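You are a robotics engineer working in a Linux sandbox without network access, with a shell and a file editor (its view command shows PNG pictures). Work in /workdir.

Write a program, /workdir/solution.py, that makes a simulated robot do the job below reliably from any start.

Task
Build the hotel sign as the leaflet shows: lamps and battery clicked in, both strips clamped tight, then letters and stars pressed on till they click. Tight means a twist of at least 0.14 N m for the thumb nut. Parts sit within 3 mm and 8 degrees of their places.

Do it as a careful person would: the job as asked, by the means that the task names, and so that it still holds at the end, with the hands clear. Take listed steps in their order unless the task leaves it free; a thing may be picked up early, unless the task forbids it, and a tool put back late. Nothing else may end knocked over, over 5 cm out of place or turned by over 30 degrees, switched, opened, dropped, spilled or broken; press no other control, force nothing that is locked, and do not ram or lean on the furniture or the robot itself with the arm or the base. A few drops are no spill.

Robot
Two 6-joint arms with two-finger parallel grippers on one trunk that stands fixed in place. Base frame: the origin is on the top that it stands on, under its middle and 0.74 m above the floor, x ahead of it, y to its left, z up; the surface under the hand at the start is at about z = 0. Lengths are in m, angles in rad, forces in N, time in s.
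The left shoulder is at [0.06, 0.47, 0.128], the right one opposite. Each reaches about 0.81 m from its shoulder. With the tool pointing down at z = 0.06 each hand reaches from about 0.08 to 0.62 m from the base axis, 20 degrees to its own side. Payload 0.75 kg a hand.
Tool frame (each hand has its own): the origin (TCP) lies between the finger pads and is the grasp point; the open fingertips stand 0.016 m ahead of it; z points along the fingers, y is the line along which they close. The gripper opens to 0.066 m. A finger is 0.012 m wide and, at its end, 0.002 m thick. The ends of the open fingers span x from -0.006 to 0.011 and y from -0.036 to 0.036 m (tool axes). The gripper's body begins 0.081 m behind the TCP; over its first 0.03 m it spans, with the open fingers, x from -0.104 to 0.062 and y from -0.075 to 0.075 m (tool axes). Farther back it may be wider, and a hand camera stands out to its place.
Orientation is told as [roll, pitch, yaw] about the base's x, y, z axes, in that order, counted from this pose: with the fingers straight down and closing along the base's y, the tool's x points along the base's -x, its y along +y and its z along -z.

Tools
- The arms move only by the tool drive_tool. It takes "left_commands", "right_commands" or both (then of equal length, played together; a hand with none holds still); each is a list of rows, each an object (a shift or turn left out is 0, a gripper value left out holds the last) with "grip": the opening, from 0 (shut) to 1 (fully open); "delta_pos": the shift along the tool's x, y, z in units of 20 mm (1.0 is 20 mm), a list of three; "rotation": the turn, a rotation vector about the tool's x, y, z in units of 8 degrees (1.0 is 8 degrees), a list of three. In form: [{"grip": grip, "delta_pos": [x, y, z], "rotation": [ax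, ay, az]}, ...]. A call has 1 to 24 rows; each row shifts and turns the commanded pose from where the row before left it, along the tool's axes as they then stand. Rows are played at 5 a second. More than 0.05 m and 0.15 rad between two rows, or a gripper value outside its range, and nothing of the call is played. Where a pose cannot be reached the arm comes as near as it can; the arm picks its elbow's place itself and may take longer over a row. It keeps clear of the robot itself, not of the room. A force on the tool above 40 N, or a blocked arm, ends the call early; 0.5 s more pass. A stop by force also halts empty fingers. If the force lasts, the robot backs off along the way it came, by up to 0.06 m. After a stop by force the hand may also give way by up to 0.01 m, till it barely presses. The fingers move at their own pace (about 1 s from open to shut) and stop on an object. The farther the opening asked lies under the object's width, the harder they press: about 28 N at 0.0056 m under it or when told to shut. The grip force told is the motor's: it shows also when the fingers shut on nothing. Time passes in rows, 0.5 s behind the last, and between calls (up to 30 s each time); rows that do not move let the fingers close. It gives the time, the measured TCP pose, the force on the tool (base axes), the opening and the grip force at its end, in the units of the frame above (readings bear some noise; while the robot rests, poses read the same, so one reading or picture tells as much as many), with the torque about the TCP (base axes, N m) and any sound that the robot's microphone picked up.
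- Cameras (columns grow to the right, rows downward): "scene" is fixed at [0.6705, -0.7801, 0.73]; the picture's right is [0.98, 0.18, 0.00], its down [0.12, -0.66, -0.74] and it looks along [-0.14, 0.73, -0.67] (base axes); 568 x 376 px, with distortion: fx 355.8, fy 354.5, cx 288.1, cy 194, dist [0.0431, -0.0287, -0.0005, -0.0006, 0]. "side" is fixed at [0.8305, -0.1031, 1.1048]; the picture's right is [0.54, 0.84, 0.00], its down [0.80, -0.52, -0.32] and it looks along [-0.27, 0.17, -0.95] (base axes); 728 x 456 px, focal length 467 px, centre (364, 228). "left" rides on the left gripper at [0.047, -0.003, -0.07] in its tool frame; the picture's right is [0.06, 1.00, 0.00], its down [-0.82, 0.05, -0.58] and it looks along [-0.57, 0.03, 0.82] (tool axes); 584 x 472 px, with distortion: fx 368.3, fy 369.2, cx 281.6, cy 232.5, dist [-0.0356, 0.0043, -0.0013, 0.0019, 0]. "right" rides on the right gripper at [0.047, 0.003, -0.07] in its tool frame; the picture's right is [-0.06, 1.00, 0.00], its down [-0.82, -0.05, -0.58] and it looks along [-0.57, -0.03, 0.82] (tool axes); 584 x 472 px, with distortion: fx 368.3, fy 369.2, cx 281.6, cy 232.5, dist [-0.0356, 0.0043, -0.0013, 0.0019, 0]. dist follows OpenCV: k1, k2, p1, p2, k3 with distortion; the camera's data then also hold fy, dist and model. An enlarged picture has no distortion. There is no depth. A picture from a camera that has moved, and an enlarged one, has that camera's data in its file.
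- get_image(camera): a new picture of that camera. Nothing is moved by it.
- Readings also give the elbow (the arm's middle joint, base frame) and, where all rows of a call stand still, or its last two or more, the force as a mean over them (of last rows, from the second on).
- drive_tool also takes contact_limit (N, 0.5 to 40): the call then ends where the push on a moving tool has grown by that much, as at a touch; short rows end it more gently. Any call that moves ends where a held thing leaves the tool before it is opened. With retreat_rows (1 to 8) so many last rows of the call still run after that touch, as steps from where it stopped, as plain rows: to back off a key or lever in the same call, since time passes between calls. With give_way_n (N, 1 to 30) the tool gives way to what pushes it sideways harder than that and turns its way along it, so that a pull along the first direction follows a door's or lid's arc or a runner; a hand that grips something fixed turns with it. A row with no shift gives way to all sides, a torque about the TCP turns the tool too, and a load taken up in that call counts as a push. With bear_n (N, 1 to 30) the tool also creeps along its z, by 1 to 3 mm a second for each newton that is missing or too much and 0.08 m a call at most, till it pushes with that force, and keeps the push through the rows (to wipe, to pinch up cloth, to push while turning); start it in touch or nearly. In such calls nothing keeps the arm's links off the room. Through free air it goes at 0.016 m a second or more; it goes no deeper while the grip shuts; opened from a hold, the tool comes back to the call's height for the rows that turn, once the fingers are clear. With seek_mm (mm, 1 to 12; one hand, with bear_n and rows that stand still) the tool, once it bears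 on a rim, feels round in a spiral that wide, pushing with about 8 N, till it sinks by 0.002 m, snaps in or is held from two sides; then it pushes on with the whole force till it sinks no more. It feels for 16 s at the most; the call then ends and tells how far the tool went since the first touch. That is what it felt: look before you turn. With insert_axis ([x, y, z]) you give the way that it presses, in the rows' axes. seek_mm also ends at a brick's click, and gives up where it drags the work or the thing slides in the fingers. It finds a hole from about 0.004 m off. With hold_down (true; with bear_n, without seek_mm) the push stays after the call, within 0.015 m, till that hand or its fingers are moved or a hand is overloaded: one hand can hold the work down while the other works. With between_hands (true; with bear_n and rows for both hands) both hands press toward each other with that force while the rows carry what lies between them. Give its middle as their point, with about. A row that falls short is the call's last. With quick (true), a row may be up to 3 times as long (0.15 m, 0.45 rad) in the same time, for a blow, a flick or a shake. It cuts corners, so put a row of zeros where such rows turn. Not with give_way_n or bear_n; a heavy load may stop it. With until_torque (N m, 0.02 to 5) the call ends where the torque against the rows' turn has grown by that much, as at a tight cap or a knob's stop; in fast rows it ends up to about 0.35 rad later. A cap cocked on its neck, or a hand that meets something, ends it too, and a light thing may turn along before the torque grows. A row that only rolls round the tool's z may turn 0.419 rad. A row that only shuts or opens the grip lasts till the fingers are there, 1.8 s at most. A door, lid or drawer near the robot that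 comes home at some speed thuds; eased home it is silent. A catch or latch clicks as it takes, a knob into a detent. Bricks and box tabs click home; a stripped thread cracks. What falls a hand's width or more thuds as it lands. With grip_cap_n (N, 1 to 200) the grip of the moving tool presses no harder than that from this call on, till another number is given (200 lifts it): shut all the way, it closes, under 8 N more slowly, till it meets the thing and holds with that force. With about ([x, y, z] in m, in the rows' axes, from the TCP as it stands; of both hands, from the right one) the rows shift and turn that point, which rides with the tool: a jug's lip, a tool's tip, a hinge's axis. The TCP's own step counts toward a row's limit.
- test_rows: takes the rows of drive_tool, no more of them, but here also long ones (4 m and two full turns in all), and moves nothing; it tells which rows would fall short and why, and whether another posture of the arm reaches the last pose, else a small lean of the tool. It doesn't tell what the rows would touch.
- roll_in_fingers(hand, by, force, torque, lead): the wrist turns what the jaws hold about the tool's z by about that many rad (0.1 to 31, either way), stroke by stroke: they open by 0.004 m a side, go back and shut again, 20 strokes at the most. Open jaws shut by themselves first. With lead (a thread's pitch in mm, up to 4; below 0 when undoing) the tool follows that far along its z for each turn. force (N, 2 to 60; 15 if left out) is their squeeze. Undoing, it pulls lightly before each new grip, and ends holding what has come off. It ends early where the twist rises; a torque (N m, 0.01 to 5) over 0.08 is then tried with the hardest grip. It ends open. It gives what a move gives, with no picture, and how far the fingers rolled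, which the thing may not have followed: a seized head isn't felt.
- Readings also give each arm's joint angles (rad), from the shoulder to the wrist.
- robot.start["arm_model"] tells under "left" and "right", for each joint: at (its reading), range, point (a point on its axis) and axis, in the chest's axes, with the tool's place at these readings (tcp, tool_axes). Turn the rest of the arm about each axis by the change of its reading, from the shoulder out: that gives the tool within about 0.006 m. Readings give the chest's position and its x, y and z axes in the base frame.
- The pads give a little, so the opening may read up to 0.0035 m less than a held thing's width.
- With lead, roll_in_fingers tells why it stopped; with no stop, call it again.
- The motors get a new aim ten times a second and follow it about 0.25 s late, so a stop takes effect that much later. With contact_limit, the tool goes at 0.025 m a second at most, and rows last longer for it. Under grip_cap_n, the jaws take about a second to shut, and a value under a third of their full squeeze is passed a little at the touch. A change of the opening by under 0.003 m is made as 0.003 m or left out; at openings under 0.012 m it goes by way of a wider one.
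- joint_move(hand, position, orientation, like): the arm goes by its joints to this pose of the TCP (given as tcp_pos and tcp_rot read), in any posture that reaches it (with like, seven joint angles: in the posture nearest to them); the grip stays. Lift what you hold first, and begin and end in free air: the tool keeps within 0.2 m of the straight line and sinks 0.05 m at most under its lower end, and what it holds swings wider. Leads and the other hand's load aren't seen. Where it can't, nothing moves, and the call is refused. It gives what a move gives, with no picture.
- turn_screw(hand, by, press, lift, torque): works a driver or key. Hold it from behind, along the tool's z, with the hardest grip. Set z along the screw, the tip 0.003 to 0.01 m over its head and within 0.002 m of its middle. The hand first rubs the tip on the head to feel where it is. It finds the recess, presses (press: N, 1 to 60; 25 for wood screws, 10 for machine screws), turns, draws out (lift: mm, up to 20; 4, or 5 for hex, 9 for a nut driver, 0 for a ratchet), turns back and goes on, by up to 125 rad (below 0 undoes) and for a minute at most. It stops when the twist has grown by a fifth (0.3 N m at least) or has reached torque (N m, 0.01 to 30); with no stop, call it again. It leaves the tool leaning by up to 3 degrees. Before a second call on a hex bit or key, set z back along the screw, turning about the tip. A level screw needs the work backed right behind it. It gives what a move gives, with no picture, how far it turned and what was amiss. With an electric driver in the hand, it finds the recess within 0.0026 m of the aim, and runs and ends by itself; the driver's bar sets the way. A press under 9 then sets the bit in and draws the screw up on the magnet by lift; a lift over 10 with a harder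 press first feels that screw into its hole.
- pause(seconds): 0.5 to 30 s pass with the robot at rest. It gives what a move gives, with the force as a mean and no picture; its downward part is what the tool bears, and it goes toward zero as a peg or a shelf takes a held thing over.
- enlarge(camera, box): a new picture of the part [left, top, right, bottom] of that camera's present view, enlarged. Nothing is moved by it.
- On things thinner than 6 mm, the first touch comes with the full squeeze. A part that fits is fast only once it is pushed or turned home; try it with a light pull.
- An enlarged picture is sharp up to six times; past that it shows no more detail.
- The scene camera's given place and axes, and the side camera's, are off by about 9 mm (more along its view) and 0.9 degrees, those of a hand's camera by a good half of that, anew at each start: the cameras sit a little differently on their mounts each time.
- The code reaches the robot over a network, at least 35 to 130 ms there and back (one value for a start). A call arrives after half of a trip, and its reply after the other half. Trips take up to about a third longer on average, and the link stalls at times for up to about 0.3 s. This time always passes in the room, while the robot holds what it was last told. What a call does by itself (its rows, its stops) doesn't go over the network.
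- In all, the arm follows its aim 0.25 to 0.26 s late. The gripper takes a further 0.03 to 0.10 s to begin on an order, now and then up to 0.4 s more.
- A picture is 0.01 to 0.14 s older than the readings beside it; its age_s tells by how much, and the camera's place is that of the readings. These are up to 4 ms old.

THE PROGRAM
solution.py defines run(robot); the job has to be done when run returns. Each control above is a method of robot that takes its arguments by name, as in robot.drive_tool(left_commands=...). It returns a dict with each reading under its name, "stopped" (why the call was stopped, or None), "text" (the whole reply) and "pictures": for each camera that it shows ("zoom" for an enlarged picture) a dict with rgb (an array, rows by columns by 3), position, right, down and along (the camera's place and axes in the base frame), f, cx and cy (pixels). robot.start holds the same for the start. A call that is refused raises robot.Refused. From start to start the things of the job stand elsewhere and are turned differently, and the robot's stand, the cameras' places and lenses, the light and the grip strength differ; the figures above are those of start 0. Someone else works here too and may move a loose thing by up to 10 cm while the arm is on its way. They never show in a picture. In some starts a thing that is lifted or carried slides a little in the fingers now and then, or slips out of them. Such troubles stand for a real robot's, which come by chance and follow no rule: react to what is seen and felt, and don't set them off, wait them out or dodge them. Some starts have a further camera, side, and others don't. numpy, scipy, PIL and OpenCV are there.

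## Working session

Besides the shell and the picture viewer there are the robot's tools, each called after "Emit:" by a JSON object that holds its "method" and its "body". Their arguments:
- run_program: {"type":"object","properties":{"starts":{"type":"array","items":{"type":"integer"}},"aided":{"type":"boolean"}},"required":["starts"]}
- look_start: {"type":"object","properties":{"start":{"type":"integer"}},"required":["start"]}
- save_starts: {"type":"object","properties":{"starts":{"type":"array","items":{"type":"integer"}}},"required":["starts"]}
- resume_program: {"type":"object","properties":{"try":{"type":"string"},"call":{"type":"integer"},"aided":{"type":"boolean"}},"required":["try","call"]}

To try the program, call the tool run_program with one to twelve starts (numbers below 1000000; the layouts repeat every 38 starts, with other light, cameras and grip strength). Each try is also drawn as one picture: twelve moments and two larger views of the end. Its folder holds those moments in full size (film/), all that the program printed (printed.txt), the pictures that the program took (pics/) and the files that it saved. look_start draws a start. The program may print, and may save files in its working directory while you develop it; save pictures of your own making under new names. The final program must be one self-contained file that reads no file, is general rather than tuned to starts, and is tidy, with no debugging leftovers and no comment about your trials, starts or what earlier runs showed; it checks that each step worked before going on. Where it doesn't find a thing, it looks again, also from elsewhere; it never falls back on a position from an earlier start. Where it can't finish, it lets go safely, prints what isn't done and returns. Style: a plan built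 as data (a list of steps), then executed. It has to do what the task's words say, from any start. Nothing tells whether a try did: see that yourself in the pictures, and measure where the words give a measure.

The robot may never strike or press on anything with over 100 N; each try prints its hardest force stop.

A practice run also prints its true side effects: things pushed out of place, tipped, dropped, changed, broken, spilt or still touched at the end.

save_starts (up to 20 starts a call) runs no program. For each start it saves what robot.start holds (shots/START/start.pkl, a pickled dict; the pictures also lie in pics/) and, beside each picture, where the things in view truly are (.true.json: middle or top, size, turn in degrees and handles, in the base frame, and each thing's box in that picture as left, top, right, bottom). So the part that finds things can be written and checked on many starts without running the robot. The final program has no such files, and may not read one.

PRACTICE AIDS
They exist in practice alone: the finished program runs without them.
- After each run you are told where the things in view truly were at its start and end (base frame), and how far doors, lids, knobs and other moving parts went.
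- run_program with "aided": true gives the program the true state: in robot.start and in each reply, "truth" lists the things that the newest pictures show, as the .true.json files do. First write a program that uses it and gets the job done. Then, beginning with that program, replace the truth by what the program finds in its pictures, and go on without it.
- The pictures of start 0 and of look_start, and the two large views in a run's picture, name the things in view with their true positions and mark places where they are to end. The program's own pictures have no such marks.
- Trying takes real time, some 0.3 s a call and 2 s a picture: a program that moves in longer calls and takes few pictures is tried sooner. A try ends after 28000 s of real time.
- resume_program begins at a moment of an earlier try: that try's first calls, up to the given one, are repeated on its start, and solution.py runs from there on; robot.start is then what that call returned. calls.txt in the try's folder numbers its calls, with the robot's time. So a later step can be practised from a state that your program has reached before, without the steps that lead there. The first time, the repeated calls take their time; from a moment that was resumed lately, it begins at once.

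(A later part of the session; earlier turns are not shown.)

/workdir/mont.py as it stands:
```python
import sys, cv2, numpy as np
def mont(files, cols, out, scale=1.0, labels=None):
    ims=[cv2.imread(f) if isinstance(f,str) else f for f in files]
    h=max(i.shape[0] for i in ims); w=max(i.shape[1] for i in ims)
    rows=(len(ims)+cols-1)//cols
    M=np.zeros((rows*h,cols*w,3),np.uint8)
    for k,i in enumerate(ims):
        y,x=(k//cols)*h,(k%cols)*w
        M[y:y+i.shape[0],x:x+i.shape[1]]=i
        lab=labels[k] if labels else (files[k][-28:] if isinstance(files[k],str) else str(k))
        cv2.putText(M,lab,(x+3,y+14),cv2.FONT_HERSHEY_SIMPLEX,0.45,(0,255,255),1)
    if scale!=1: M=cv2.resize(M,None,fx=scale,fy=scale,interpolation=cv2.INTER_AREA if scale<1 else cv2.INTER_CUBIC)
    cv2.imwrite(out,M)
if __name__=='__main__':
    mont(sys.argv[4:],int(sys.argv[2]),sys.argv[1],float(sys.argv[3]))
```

```bash
cd /workdir; ls -R runs/004_start1 | head -60; head -c 3000 runs/004_start1/printed.txt; cat runs/004_start1/calls.txt; cd runs/004_start1; python3 ../../mont.py ../../tmp/m.png 2 1.3 $(find . -name 'leaf_[abcd].png' | sort)
```

```text
runs/004_start1:
calls.txt
case.png
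film
film.png
leaf_a.png
leaf_all.png
leaf_b.png
leaf_c.png
leaf_d.png
parts.png
pics
printed.txt
solution.py
tray.png

runs/004_start1/film:
00_0s.png
01_0s.png
02_0s.png
03_0s.png
04_0s.png
05_0s.png
06_1s.png
07_1s.png
08_1s.png
09_1s.png
10_1s.png
11_1s.png

runs/004_start1/pics:
000_left.json
000_left.png
000_right.json
000_right.png
000_scene.json
000_scene.png
000_side.json
000_side.png
001_zoom.json
001_zoom.png
002_zoom.json
002_zoom.png
003_zoom.json
003_zoom.png
004_zoom.json
004_zoom.png
005_zoom.json
005_zoom.png
006_zoom.json
006_zoom.png
007_zoom.json
007_zoom.png
008_zoom.json
008_zoom.png
leaf_all {'position': array([ 1.0898, -0.4956,  0.7665]), 'right': array([0.6707, 0.7418, 0.    ]), 'down': array([ 0.5091, -0.4603, -0.7273]), 'along': array([-0.5395,  0.4878, -0.6863]), 'f': 896.6, 'cx': 536.3, 'cy': 338.5, 'age_s': 0.099} (377, 568, 3) None 2.36 times; it has an f, cx and cy of its own
leaf_a {'position': array([ 1.0898, -0.4956,  0.7665]), 'right': array([0.6707, 0.7418, 0.    ]), 'down': array([ 0.5091, -0.4603, -0.7273]), 'along': array([-0.5395,  0.4878, -0.6863]), 'f': 2047.2, 'cx': 1047.5, 'cy': 611.7, 'age_s': 0.102} (377, 568, 3) None 5.38 times; it has an f, cx and cy of its own
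leaf_b {'position': array([ 1.0898, -0.4956,  0.7665]), 'right': array([0.6707, 0.7418, 0.    ]), 'down': array([ 0.5091, -0.4603, -0.7273]), 'along': array([-0.5395,  0.4878, -0.6863]), 'f': 2044.8, 'cx': 941.6, 'cy': 344.0, 'age_s': 0.105} (377, 568, 3) None 5.38 times; it has an f, cx and cy of its own
leaf_c {'position': array([ 1.0898, -0.4956,  0.7665]), 'right': array([0.6707, 0.7418, 0.    ]), 'down': array([ 0.5091, -0.4603, -0.7273]), 'along': array([-0.5395,  0.4878, -0.6863]), 'f': 2049.6, 'cx': 675.8, 'cy': 720.4, 'age_s': 0.098} (377, 568, 3) None 5.39 times; it has an f, cx and cy of its own
leaf_d {'position': array([ 1.0898, -0.4956,  0.7665]), 'right': array([0.6707, 0.7418, 0.    ]), 'down': array([ 0.5091, -0.4603, -0.7273]), 'along': array([-0.5395,  0.4878, -0.6863]), 'f': 2042.4, 'cx': 621.5, 'cy': 478.5, 'age_s': 0.078} (377, 568, 3) None 5.37 times; it has an f, cx and cy of its own
case {'position': array([ 1.0898, -0.4956,  0.7665]), 'right': array([0.6707, 0.7418, 0.    ]), 'down': array([ 0.5091, -0.4603, -0.7273]), 'along': array([-0.5395,  0.4878, -0.6863]), 'f': 1680.9, 'cx': 352.5, 'cy': 106.2, 'age_s': 0.105} (377, 568, 3) None 4.42 times; it has an f, cx and cy of its own
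parts {'position': array([ 1.0898, -0.4956,  0.7665]), 'right': array([0.6707, 0.7418, 0.    ]), 'down': array([ 0.5091, -0.4603, -0.7273]), 'along': array([-0.5395,  0.4878, -0.6863]), 'f': 1429.2, 'cx': 42.9, 'cy': 316.0, 'age_s': 0.074} (377, 568, 3) None 3.76 times; it has an f, cx and cy of its own
tray {'position': array([ 1.0898, -0.4956,  0.7665]), 'right': array([0.6707, 0.7418, 0.    ]), 'down': array([ 0.5091, -0.4603, -0.7273]), 'along': array([-0.5395,  0.4878, -0.6863]), 'f': 926.9, 'cx': 532.9, 'cy': -39.0, 'age_s': 0.077} (377, 568, 3) None 2.44 times; it has an f, cx and cy of its own
[{'name': 'light box case', 'centre': [0.543, -0.051, 0.024], 'size': [0.284, 0.122, 0.047], 'yaw': 26.0, 'tilt': 0, 'foot_top_z': [0.0, 0.047]}, {'name': 'letter strip', 'centre': [0.543, -0.338, 0.022], 'size': [0.282, 0.05, 0.012], 'yaw': -179.0, 'tilt': 0, 'foot_top_z': [0.016, 0.028]}, {'name': 'star strip', 'centre': [0.544, -0.42, 0.022], 'size': [0.282, 0.05, 0.012], 'yaw': -179.0, 'tilt': 0, 'foot_top_z': [0.016, 0.028]}, {'name': 'clamp bar', 'centre': [0.472, -0.275, 0.02], 'size': [0.02, 0.116, 0.008], 'yaw': 91.0, 'tilt': 0, 'foot1 0.1 s enlarge
2 0.1 s enlarge
3 0.2 s enlarge
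4 0.3 s enlarge
5 0.3 s enlarge
6 0.4 s enlarge
7 0.5 s enlarge
8 0.6 s enlarge
```

View /workdir/tmp/m.png

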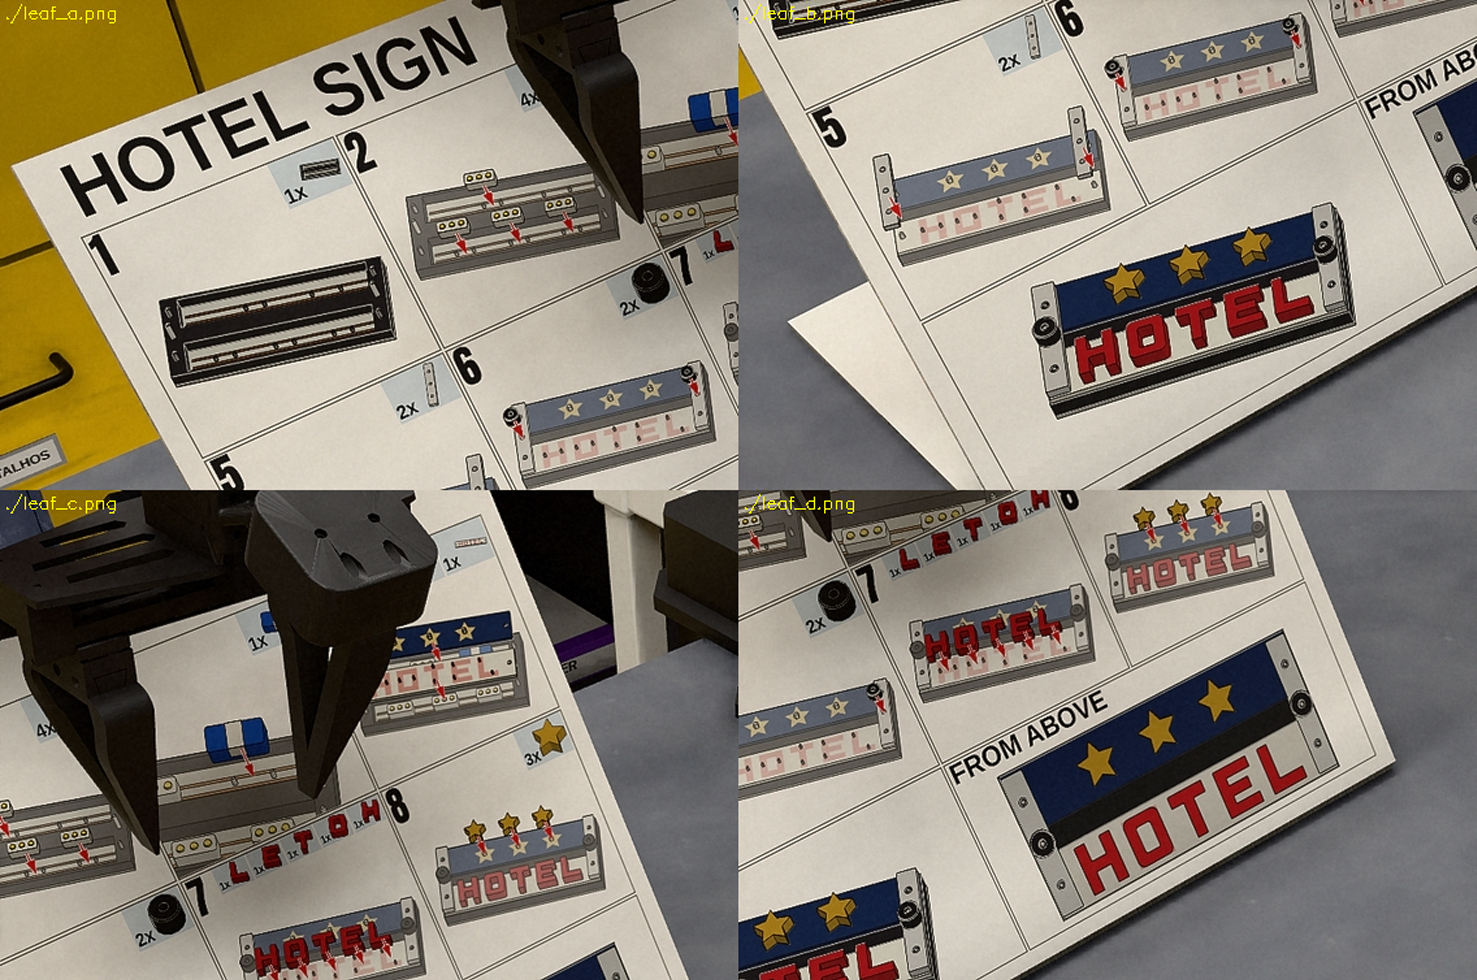

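```bash
cd /workdir/runs/004_start1; python3 ../../mont.py ../../tmp/m.png 2 1.3 case.png parts.png tray.png leaf_all.png
```

```text
(no output)
```

View /workdir/tmp/m.png

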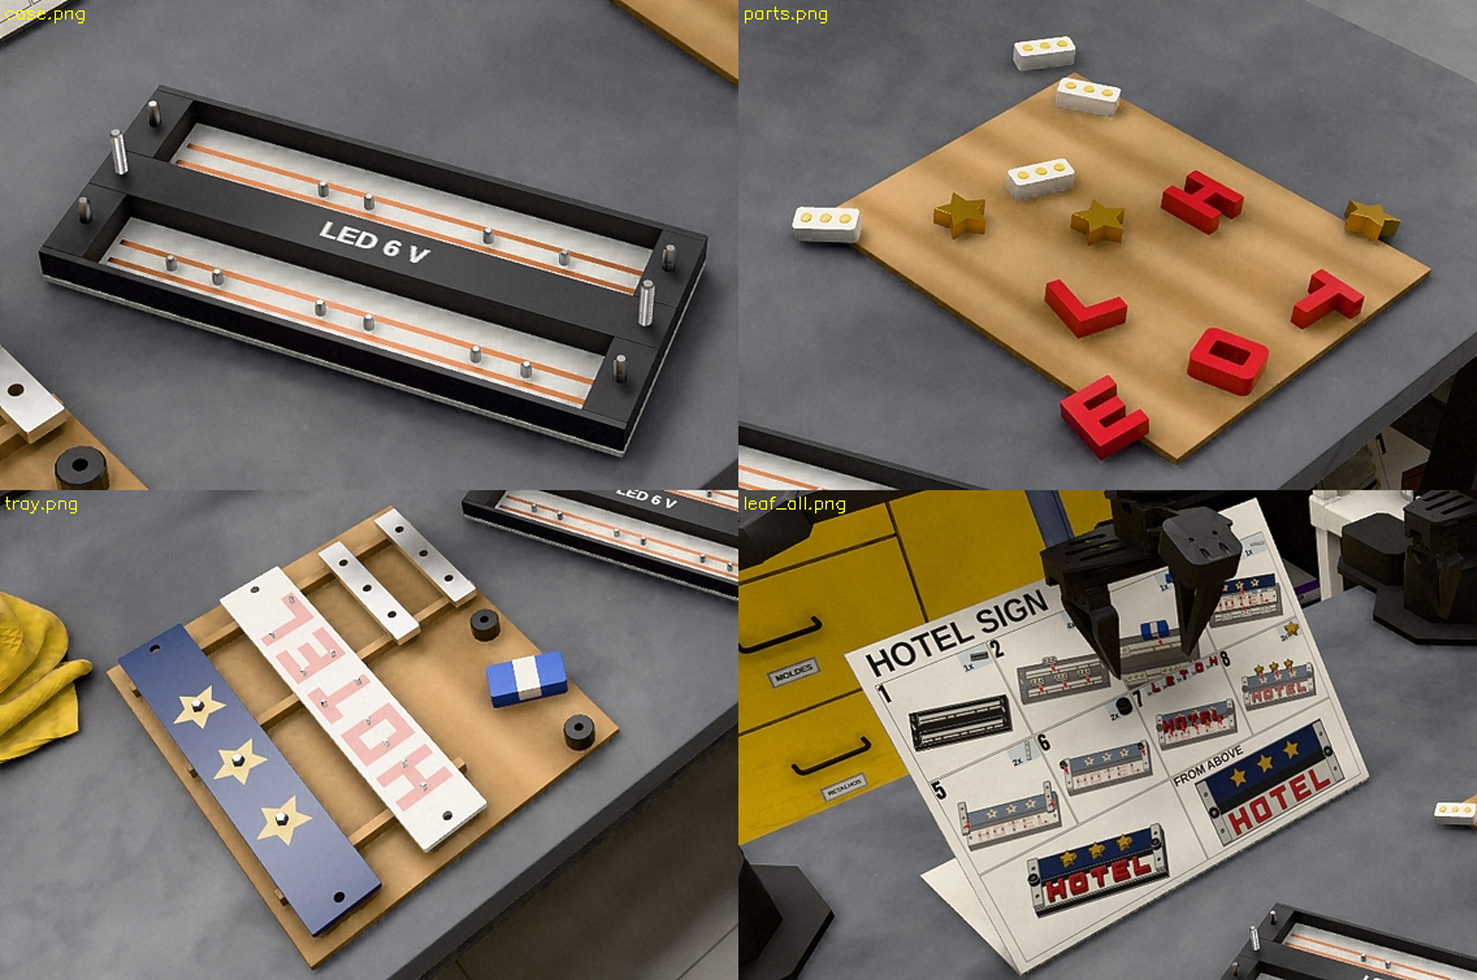

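View /workdir/runs/004_start1/film.png

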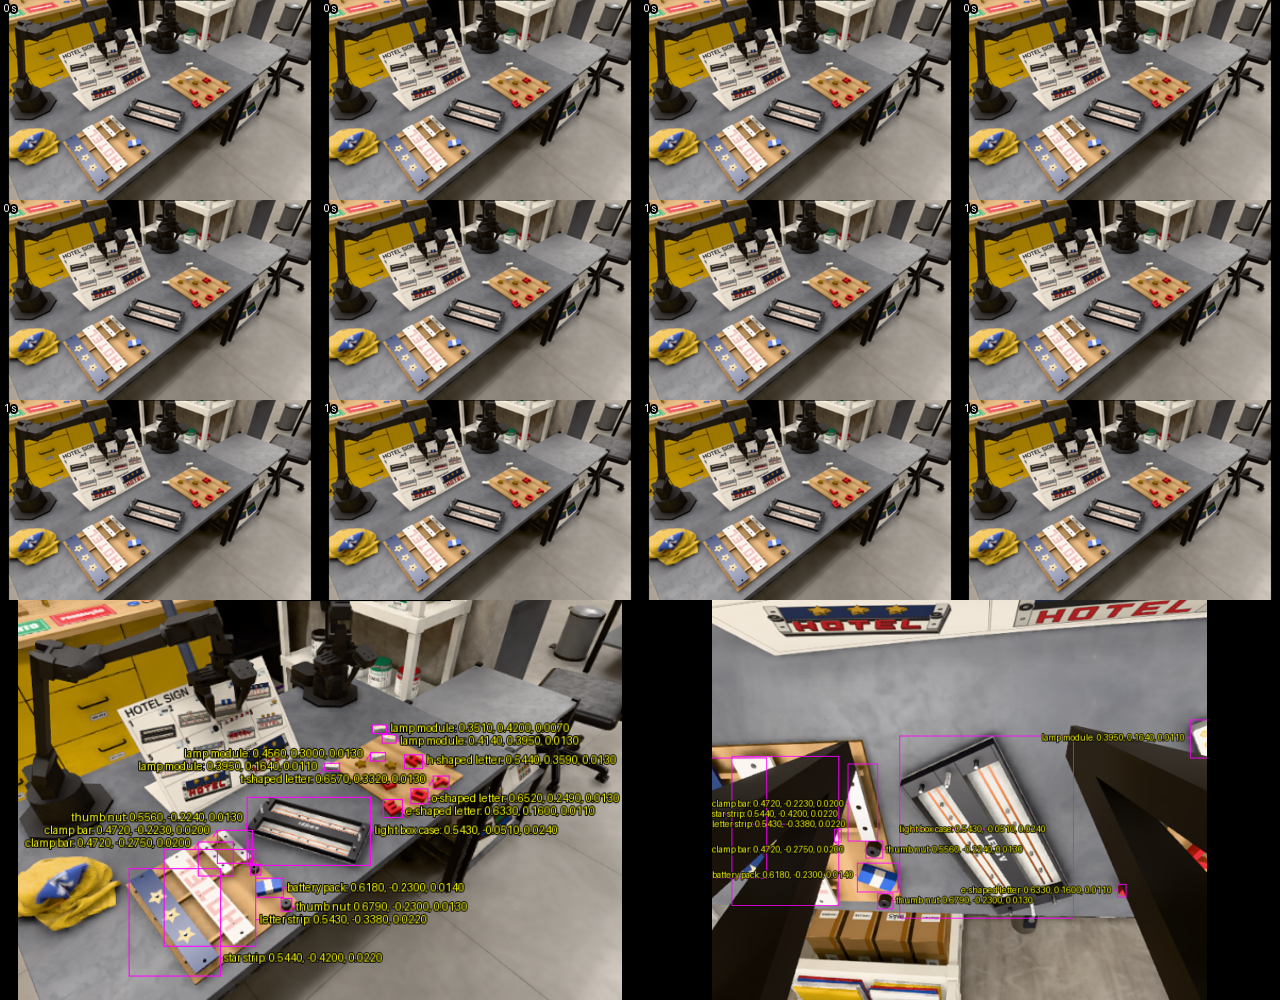

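```bash
cd /workdir; cat > lay.py <<'E'
import pickle, numpy as np, cv2, json, sys
from mont import mont
def proj(p,P):
    R=np.array([p['right'],p['down'],p['along']]); c=(P-p['position'])@R.T
    x=c[...,0]/c[...,2]; y=c[...,1]/c[...,2]
    if 'dist' in p:
        k1,k2,p1,p2,k3=p['dist']; r2=x*x+y*y; g=1+k1*r2+k2*r2*r2
        x,y=x*g+2*p1*x*y+p2*(r2+2*x*x), y*g+p1*(r2+2*y*y)+2*p2*x*y
    return np.stack([p['f']*x+p['cx'],p.get('fy',p['f'])*y+p['cy']],-1)
def things(s):
    T={}
    for c in ['scene','side','left','right']:
        d=json.load(open(f'/workdir/shots/{s}/pics/000_{c}.true.json'))
        for t in d['things']: T[(t['name'],tuple(t['centre']))]=t
    return list(T.values())
if __name__=='__main__':
  ims=[]
  for s in range(38):
    st=pickle.load(open(f'shots/{s}/start.pkl','rb'))
    p=st['pictures']['side']
    res=0.003
    xs=np.arange(0.8,0.1,-res); ys=np.arange(0.65,-0.65,-res)
    X,Y=np.meshgrid(xs,ys,indexing='ij')
    uv=proj(p,np.stack([X,Y,0*X+0.006],-1)).astype(np.float32)
    im=cv2.remap(p['rgb'][:,:,::-1],uv[...,0],uv[...,1],cv2.INTER_LINEAR)
    px=lambda x,y:(int((0.65-y)/res),int((0.8-x)/res))
    for sy in(0.47,-0.47):
        cv2.circle(im,px(0.06,sy),int(0.59/res),(0,255,0),1); cv2.circle(im,px(0.06,sy),int(0.68/res),(0,160,255),1)
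    ims.append(im)
    T=things(s)
    d=[(t['name'][:4],round(float(np.hypot(t['centre'][0]-0.06,abs(t['centre'][1])-0.47)),2)) for t in T]
    print(s,np.round(st['pictures']['scene']['position'],2),np.round(st['pictures']['side']['position'],2),st['left_tcp_pos'],st['right_tcp_pos'],st['chest position'],[x for x in d if x[1]>0.66])
  mont(ims[:20],4,'tmp/m.png',labels=[str(i) for i in range(20)])
  mont(ims[20:],4,'tmp/m2.png',labels=[str(i) for i in range(20,38)])
E
python3 lay.py
```

```text
0 [ 0.67 -0.78  0.73] [ 0.83 -0.1   1.1 ] [0.3222, 0.2673, 0.2851] [0.3492, -0.0604, 0.2152] [-0.0001, -0.0002, 0.128] [('o-sh', 0.69)]
1 [ 1.09 -0.5   0.77] [0.72 0.09 1.1 ] [0.351, 0.2282, 0.2177] [0.2797, -0.0757, 0.2521] [0.0, -0.0001, 0.1278] []
2 [ 1.09 -0.78  1.11] [0.71 0.03 1.1 ] [0.3757, 0.1845, 0.2169] [0.3336, -0.1205, 0.2164] [0.0, -0.0, 0.128] []
3 [ 0.83 -0.88  0.63] [ 0.77 -0.23  1.08] [0.3114, 0.1689, 0.2687] [0.3307, -0.1269, 0.217] [0.0002, 0.0, 0.1281] []
4 [ 1.   -0.43  0.91] [0.78 0.15 1.1 ] [0.3013, 0.187, 0.2723] [0.3496, -0.057, 0.2152] [-0.0001, 0.0, 0.128] []
5 [ 0.6  -0.98  0.7 ] [ 0.84 -0.1   1.17] [0.3102, 0.2815, 0.3376] [0.3802, -0.6422, 0.2046] [0.0, 0.0, 0.128] [('o-sh', 0.67)]
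6 [ 0.95 -0.7   0.68] [0.78 0.12 1.1 ] [0.3777, 0.2807, 0.252] [0.3483, -0.0656, 0.2159] [0.0001, -0.0001, 0.128] [('ligh', 0.67)]
7 [ 1.13 -0.77  1.06] [0.68 0.05 1.14] [0.3644, 0.2057, 0.2177] [0.2855, -0.053, 0.2619] [-0.0, -0.0001, 0.1281] []
8 [1.   0.66 0.74] [ 0.94 -0.17  1.06] [0.3013, 0.1873, 0.2955] [0.3463, -0.0758, 0.2163] [0.0, 0.0001, 0.1281] []
9 [ 1.04 -0.61  0.73] [0.93 0.07 1.05] [0.3619, 0.2103, 0.2175] [0.284, -0.0602, 0.2741] [0.0001, -0.0001, 0.128] [('ligh', 0.71)]
10 [0.67 0.65 0.82] [ 0.77 -0.09  1.2 ] [0.3285, 0.1332, 0.217] [0.3416, -0.7003, 0.206] [0.0, -0.0, 0.1282] []
11 [ 0.99 -0.81  1.05] [0.7  0.01 1.12] [0.3778, 0.3018, 0.2179] [0.3492, -0.0578, 0.2156] [0.0001, 0.0, 0.1281] []
12 [ 1.08 -0.92  1.01] [ 0.71 -0.04  1.13] [0.3502, 0.229, 0.2175] [0.3404, -0.0946, 0.2171] [-0.0, -0.0, 0.1279] []
13 [ 0.94 -0.66  0.73] [0.64 0.01 1.11] [0.2777, 0.2203, 0.3011] [0.3517, -0.0444, 0.2163] [-0.0001, 0.0001, 0.1279] []
14 [ 1.07 -0.91  1.04] [ 0.76 -0.15  1.12] [0.3155, 0.162, 0.2646] [0.3372, -0.1085, 0.2165] [-0.0, -0.0001, 0.1278] []
15 [ 1.05 -0.51  0.86] [0.83 0.14 1.04] [0.326, 0.1388, 0.217] [0.329, -0.1315, 0.2169] [0.0, 0.0, 0.1281] [('o-sh', 0.69)]
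16 [ 1.11 -1.01  0.87] [ 0.86 -0.09  1.08] [0.302, 0.1858, 0.2826] [0.3468, -0.0741, 0.2361] [-0.0, -0.0, 0.1279] []
17 [ 1.24 -0.84  0.98] [ 0.67 -0.05  1.11] [0.3034, 0.1829, 0.2528] [0.3408, -0.0962, 0.2164] [0.0001, 0.0001, 0.1281] [('o-sh', 0.68)]
18 [0.9  0.68 0.71] [0.79 0.06 1.09] [0.4019, 0.2893, 0.2182] [0.2793, -0.0767, 0.2645] [0.0002, 0.0001, 0.1279] [('ligh', 0.67)]
19 [ 0.79 -0.75  0.7 ] [ 0.79 -0.14  1.07] [0.2792, 0.2184, 0.3033] [0.3415, -0.0936, 0.2155] [-0.0, -0.0, 0.1279] [('o-sh', 0.69)]
20 [0.92 0.53 0.86] [ 0.73 -0.01  1.1 ] [0.3011, 0.187, 0.261] [0.3527, -0.0366, 0.215] [0.0, -0.0001, 0.1281] []
21 [ 1.04 -0.91  1.07] [ 0.66 -0.12  1.12] [0.3312, 0.128, 0.2503] [0.3337, -0.1186, 0.2166] [-0.0, -0.0001, 0.1281] []
22 [ 0.68 -0.74  0.87] [0.51 0.02 1.11] [0.3213, 0.1497, 0.2179] [0.3313, -0.1258, 0.2172] [-0.0, 0.0, 0.1278] [('o-sh', 0.72)]
23 [ 0.93 -0.63  0.86] [ 0.76 -0.04  1.1 ] [0.36, 0.2131, 0.2176] [0.3382, -0.1036, 0.2162] [-0.0, -0.0, 0.1282] [('o-sh', 0.68)]
24 [ 0.9  -0.65  0.87] [0.9  0.03 1.05] [0.3236, 0.1442, 0.2166] [0.325, -0.1406, 0.2169] [0.0001, 0.0001, 0.1279] [('o-sh', 0.69)]
25 [ 1.09 -0.63  1.2 ] [0.86 0.02 1.07] [0.3526, 0.2257, 0.2493] [0.3483, -0.0636, 0.2152] [0.0001, -0.0001, 0.1278] []
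26 [ 0.89 -0.58  0.95] [0.84 0.04 1.09] [0.3643, 0.2068, 0.2179] [0.3413, -0.0936, 0.2157] [-0.0, 0.0001, 0.1282] [('o-sh', 0.7)]
27 [ 0.87 -0.73  0.63] [0.87 0.09 1.08] [0.31, 0.2817, 0.3306] [0.29, -0.0053, 0.2158] [0.0002, 0.0001, 0.1279] []
28 [ 0.92 -0.95  1.08] [ 0.79 -0.11  1.08] [0.3057, 0.1791, 0.2482] [0.3308, -0.1269, 0.217] [-0.0001, 0.0, 0.1279] [('o-sh', 0.69)]
29 [0.87 0.53 0.89] [ 0.81 -0.08  1.09] [0.3491, 0.2313, 0.2596] [0.3525, -0.034, 0.2151] [0.0, 0.0, 0.128] []
30 [0.94 0.35 0.95] [ 0.91 -0.27  1.07] [0.3348, 0.1161, 0.217] [0.3334, -0.118, 0.2167] [0.0001, -0.0001, 0.128] [('o-sh', 0.72)]
31 [ 1.23 -0.54  0.78] [0.94 0.28 1.2 ] [0.3289, 0.7154, 0.2027] [0.3193, -0.1534, 0.2176] [0.0001, 0.0, 0.1278] [('o-sh', 0.71)]
32 [ 1.21 -0.94  0.83] [ 0.86 -0.    1.06] [0.2997, 0.19, 0.2717] [0.2857, -0.0484, 0.2637] [0.0, -0.0, 0.128] []
33 [ 1.15 -0.66  0.64] [ 0.82 -0.11  1.1 ] [0.3294, 0.1312, 0.2175] [0.3282, -0.1345, 0.252] [-0.0002, -0.0002, 0.1279] [('o-sh', 0.71)]
34 [ 1.11 -0.67  0.8 ] [0.92 0.11 1.24] [0.3252, 0.7189, 0.2039] [0.3264, -0.1375, 0.2179] [0.0001, -0.0001, 0.1278] [('o-sh', 0.69)]
35 [ 0.99 -0.58  0.83] [0.94 0.13 1.06] [0.3912, 0.34, 0.2488] [0.3517, -0.0433, 0.2148] [-0.0002, -0.0001, 0.1279] [('ligh', 0.67)]
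36 [1.21 0.62 1.01] [ 0.84 -0.21  1.06] [0.3083, 0.1757, 0.2524] [0.2736, -0.0968, 0.2728] [-0.0001, 0.0001, 0.128] [('o-sh', 0.68)]
37 [ 0.92 -0.69  0.96] [0.94 0.03 1.17] [0.355, 0.3512, 0.2779] [0.3876, -0.6279, 0.2018] [-0.0001, -0.0, 0.128] []
```

View /workdir/tmp/m.png

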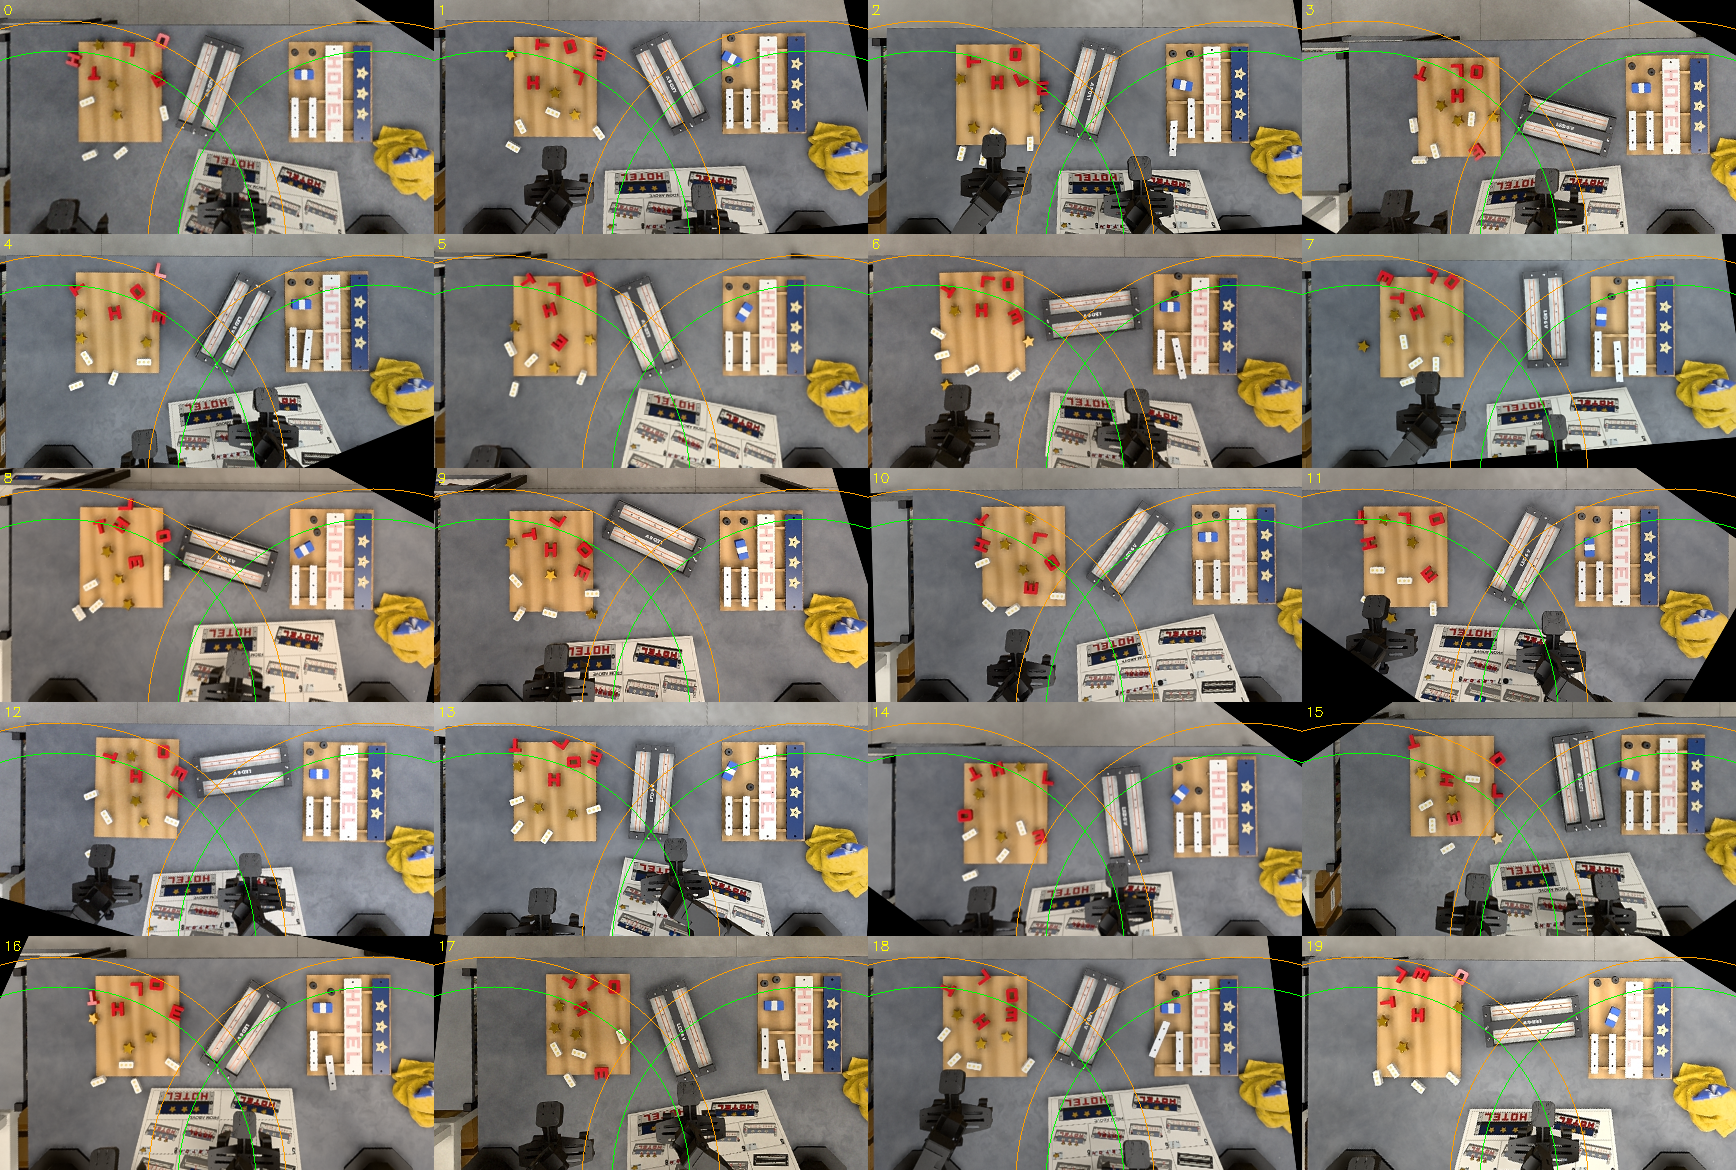

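```bash
cd /workdir; cat > solution.py <<'E'
import numpy as np, cv2, pickle, time, os
from scipy.spatial.transform import Rotation as Rot
R0=np.diag([-1.,1,-1])
def pose(r,h):
    T=np.eye(4); T[:3,:3]=Rot.from_euler('xyz',r[h+'_tcp_rot']).as_matrix()@R0; T[:3,3]=r[h+'_tcp_pos']; return T
def mk(p,rpy):
    T=np.eye(4); T[:3,:3]=Rot.from_euler('xyz',rpy).as_matrix()@R0; T[:3,3]=p; return T
def rows(A,B,step=0.03,rs=0.14,grip=None,n=None):
    rv=Rot.from_matrix(A[:3,:3].T@B[:3,:3]).as_rotvec(); d=B[:3,3]-A[:3,3]
    n=n or max(1,int(np.ceil(max(np.linalg.norm(d)/step,np.linalg.norm(rv)/rs))))
    out=[]
    for i in range(n):
        R=A[:3,:3]@Rot.from_rotvec(rv*i/n).as_matrix()
        row={'delta_pos':list(R.T@d/n/0.02),'rotation':list(rv/n/np.radians(8))}
        if grip is not None: row['grip']=grip
        out.append(row)
    return out
def run(robot):
    print(os.getcwd(), os.cpu_count())
    h='right'
    cmd=pose(robot.start,h)
    def rep(tag,r,t0):
        M=pose(r,h)
        print(tag,'t',r['time'],'real %.2f'%(time.time()-t0),'err mm',np.round((M[:3,3]-cmd[:3,3])*1000,1),'deg',np.round(np.degrees(Rot.from_matrix(M[:3,:3]@cmd[:3,:3].T).as_rotvec()),2),'F',r[h+'_force'],r[h+'_joint angles'],r['stopped'],list(r.get('pictures',{})))
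    def go(B,tag,**k):
        nonlocal cmd
        t0=time.time()
        r=robot.drive_tool(right_commands=rows(cmd,B,**k)); cmd=B
        rep(tag,r,t0); return r
    r=go(cmd,'zero'); print(r['text']); print(r.keys())
    go(cmd,'zero')
    go(mk([0.40,-0.13,0.15],[0,0,0]),'move')
    go(cmd,'zero'); go(cmd,'zero')
    for i in range(8):
        go(mk(cmd[:3,3]+[0.001,0,0],[0,0,0]),'x+1')
    for i in range(8):
        go(mk(cmd[:3,3]+[-0.001,0,0],[0,0,0]),'x-1')
    for i in range(6):
        go(mk(cmd[:3,3]+[0,0,-0.002],[0,0,0]),'z-2')
    for i in range(6):
        go(mk(cmd[:3,3]+[0,0,0.002],[0,0,0]),'z+2')
    t0=time.time(); r=robot.get_image(camera='right'); print(time.time()-t0, r['text'], r.keys())
    t0=time.time(); r=robot.enlarge(camera='right',box=[150,100,450,340]); print(time.time()-t0, r['text'], r.keys())
    t0=time.time(); r=robot.pause(seconds=1); print(time.time()-t0, r['text'], r.keys())
    r=robot.test_rows(right_commands=rows(cmd,mk([0.6,-0.1,0.05],[0,0,0]),n=2)); print(r)
    r=go(mk([0.40,-0.13,0.06],[0,0,0]),'down')
    robot.get_image(camera='right')
    robot.get_image(camera='scene')
    r=go(mk([0.40,-0.13,0.06],[0,0,0]),'close',grip=0.3)
    robot.get_image(camera='right')
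    r=go(mk([0.40,-0.13,0.06],[0,0,0]),'close',grip=0.0)
    robot.get_image(camera='right')
    print(r['text'])
E
```

```text
(no output)
```

Emit:
{"method": "run_program", "body": {"starts": [3]}}

```text
start 3: the program ran to its end; ended at 34 s after 44 calls; force stops 0; side effects: none; picture: runs/005_start3/film.png
truly, at the start (base frame, m): light box case middle [0.424, -0.127, 0.024], turned -106.0 degrees; letter strip middle [0.48, -0.443, 0.022], turned 180.0 degrees; star strip middle [0.48, -0.525, 0.022], turned 180.0 degrees; clamp bar middle [0.41, -0.379, 0.02], turned 90.0 degrees; clamp bar middle [0.41, -0.327, 0.02], turned 90.0 degrees; lamp module middle [0.448, 0.153, 0.013], turned -6.0 degrees; lamp module middle [0.324, 0.314, 0.01], turned -88.0 degrees; lamp module middle [0.429, 0.33, 0.01], turned -172.0 degrees; lamp module middle [0.352, 0.264, 0.013], turned -165.0 degrees; battery pack middle [0.535, -0.355, 0.014], turned 90.0 degrees; thumb nut middle [0.582, -0.386, 0.013], turned 121.0 degrees; thumb nut middle [0.6, -0.328, 0.013], turned 90.0 degrees; h-shaped letter middle [0.517, 0.195, 0.013], turned 90.0 degrees; o-shaped letter middle [0.588, 0.136, 0.013], turned -97.0 degrees; t-shaped letter middle [0.586, 0.302, 0.013], turned 69.0 degrees; e-shaped letter middle [0.348, 0.139, 0.013], turned 125.0 degrees
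truly, at the end (base frame, m): light box case middle [0.424, -0.127, 0.024], turned -106.0 degrees; letter strip middle [0.48, -0.443, 0.022], turned 180.0 degrees; star strip middle [0.48, -0.525, 0.022], turned 180.0 degrees; clamp bar middle [0.41, -0.379, 0.02], turned 90.0 degrees; clamp bar middle [0.41, -0.327, 0.02], turned 90.0 degrees; lamp module middle [0.448, 0.153, 0.013], turned -6.0 degrees; lamp module middle [0.324, 0.314, 0.01], turned -88.0 degrees; lamp module middle [0.429, 0.33, 0.01], turned -172.0 degrees; lamp module middle [0.352, 0.264, 0.013], turned -165.0 degrees; battery pack middle [0.535, -0.355, 0.014], turned 90.0 degrees; thumb nut middle [0.582, -0.386, 0.013], turned 121.0 degrees; thumb nut middle [0.6, -0.328, 0.013], turned 90.0 degrees; h-shaped letter middle [0.517, 0.195, 0.013], turned 90.0 degrees; o-shaped letter middle [0.588, 0.136, 0.013], turned -97.0 degrees; t-shaped letter middle [0.586, 0.302, 0.013], turned 69.0 degrees; e-shaped letter middle [0.348, 0.139, 0.013], turned 125.0 degrees
34, 0.0, 1.265, -0.002, 1.754, 0.873]
left_elbow: [0.1232, 0.3941, 0.4171]
right_tcp_pos: [0.4001, -0.1304, 0.1437]
right_tcp_rot: [-0.005, 0.01, -0.004]
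right_force: [0.1, 0.0, -1.9]
right_mean force: [-2.64, -2.67, -3.45]
right_moment: [0.12, -0.13, 0.03]
right_width: 0.066
right_gripper_force: 0.0
right_joint angles: [0.784, 0.452, 0.0, 1.215, 0.003, 1.487, 0.785]
right_elbow: [0.191, -0.34, 0.372]
chest position: [0.0002, 0.0, 0.1281]
chest axes: [[1.0, 0.0, 0.0], [0.0, 1.0, 0.0], [0.0, 0.0, 1.0]] dict_keys(['stopped', 'text', 'time', 'left_tcp_pos', 'left_tcp_rot', 'left_force', 'left_mean force', 'left_moment', 'left_width', 'left_gripper_force', 'left_joint angles', 'left_elbow', 'right_tcp_pos', 'right_tcp_rot', 'right_force', 'right_mean force', 'right_moment', 'right_width', 'right_gripper_force', 'right_joint angles', 'right_elbow', 'chest position', 'chest axes', 'pictures'])
{'stopped': None, 'text': 'right hand would fall short: row 2 (row 2: the arm is stretched; short by 0.09 m and 0.0 rad; no clear posture reaches the last pose from here)', 'right hand would fall short': 'row 2 (row 2: the arm is stretched; short by 0.09 m and 0.0 rad; no clear posture reaches the last pose from here)', 'pictures': {}}
down t 31.1 real 1.31 err mm [2.1 1.6 9. ] deg [ 0.57 -0.4  -0.17] F [1.2, 0.8, 3.3] [0.784, 0.501, 0.0, 1.389, 0.003, 1.239, 0.785] None []
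close t 32.9 real 1.41 err mm [0.9 1.4 7. ] deg [ 0.69 -0.06  0.23] F [0.4, 0.9, 2.6] [0.784, 0.501, 0.0, 1.395, 0.007, 1.236, 0.777] None []
close t 34.2 real 1.12 err mm [1.  1.3 5.9] deg [ 0.52 -0.11  0.17] F [-5.0, -5.3, -0.2] [0.784, 0.503, 0.0, 1.395, 0.007, 1.236, 0.777] None []
time: 34.2
left_tcp_pos: [0.3115, 0.1692, 0.2689]
left_tcp_rot: [0.011, 0.005, -0.002]
left_force: [0.7, 0.4, -0.2]
left_mean force: [0.13, 0.2, -0.27]
left_moment: [-0.03, -0.01, -0.04]
left_width: 0.066
left_gripper_force: 0.0
left_joint angles: [0.876, 0.134, 0.0, 1.265, -0.002, 1.754, 0.873]
left_elbow: [0.1232, 0.3941, 0.4171]
right_tcp_pos: [0.401, -0.1287, 0.0659]
right_tcp_rot: [0.009, -0.002, 0.003]
right_force: [-5.0, -5.3, -0.2]
right_mean force: [-3.42, -3.63, 0.56]
right_moment: [0.19, -0.1, -0.03]
right_width: 0.0
right_gripper_force: 22.3
right_joint angles: [0.784, 0.503, 0.0, 1.395, 0.007, 1.236, 0.777]
right_elbow: [0.1991, -0.3308, 0.3618]
right joints allow a turn about the tool's z of: [2.269, -3.84]
chest position: [0.0002, 0.0, 0.1281]
chest axes: [[1.0, 0.0, 0.0], [0.0, 1.0, 0.0], [0.0, 0.0, 1.0]]
```

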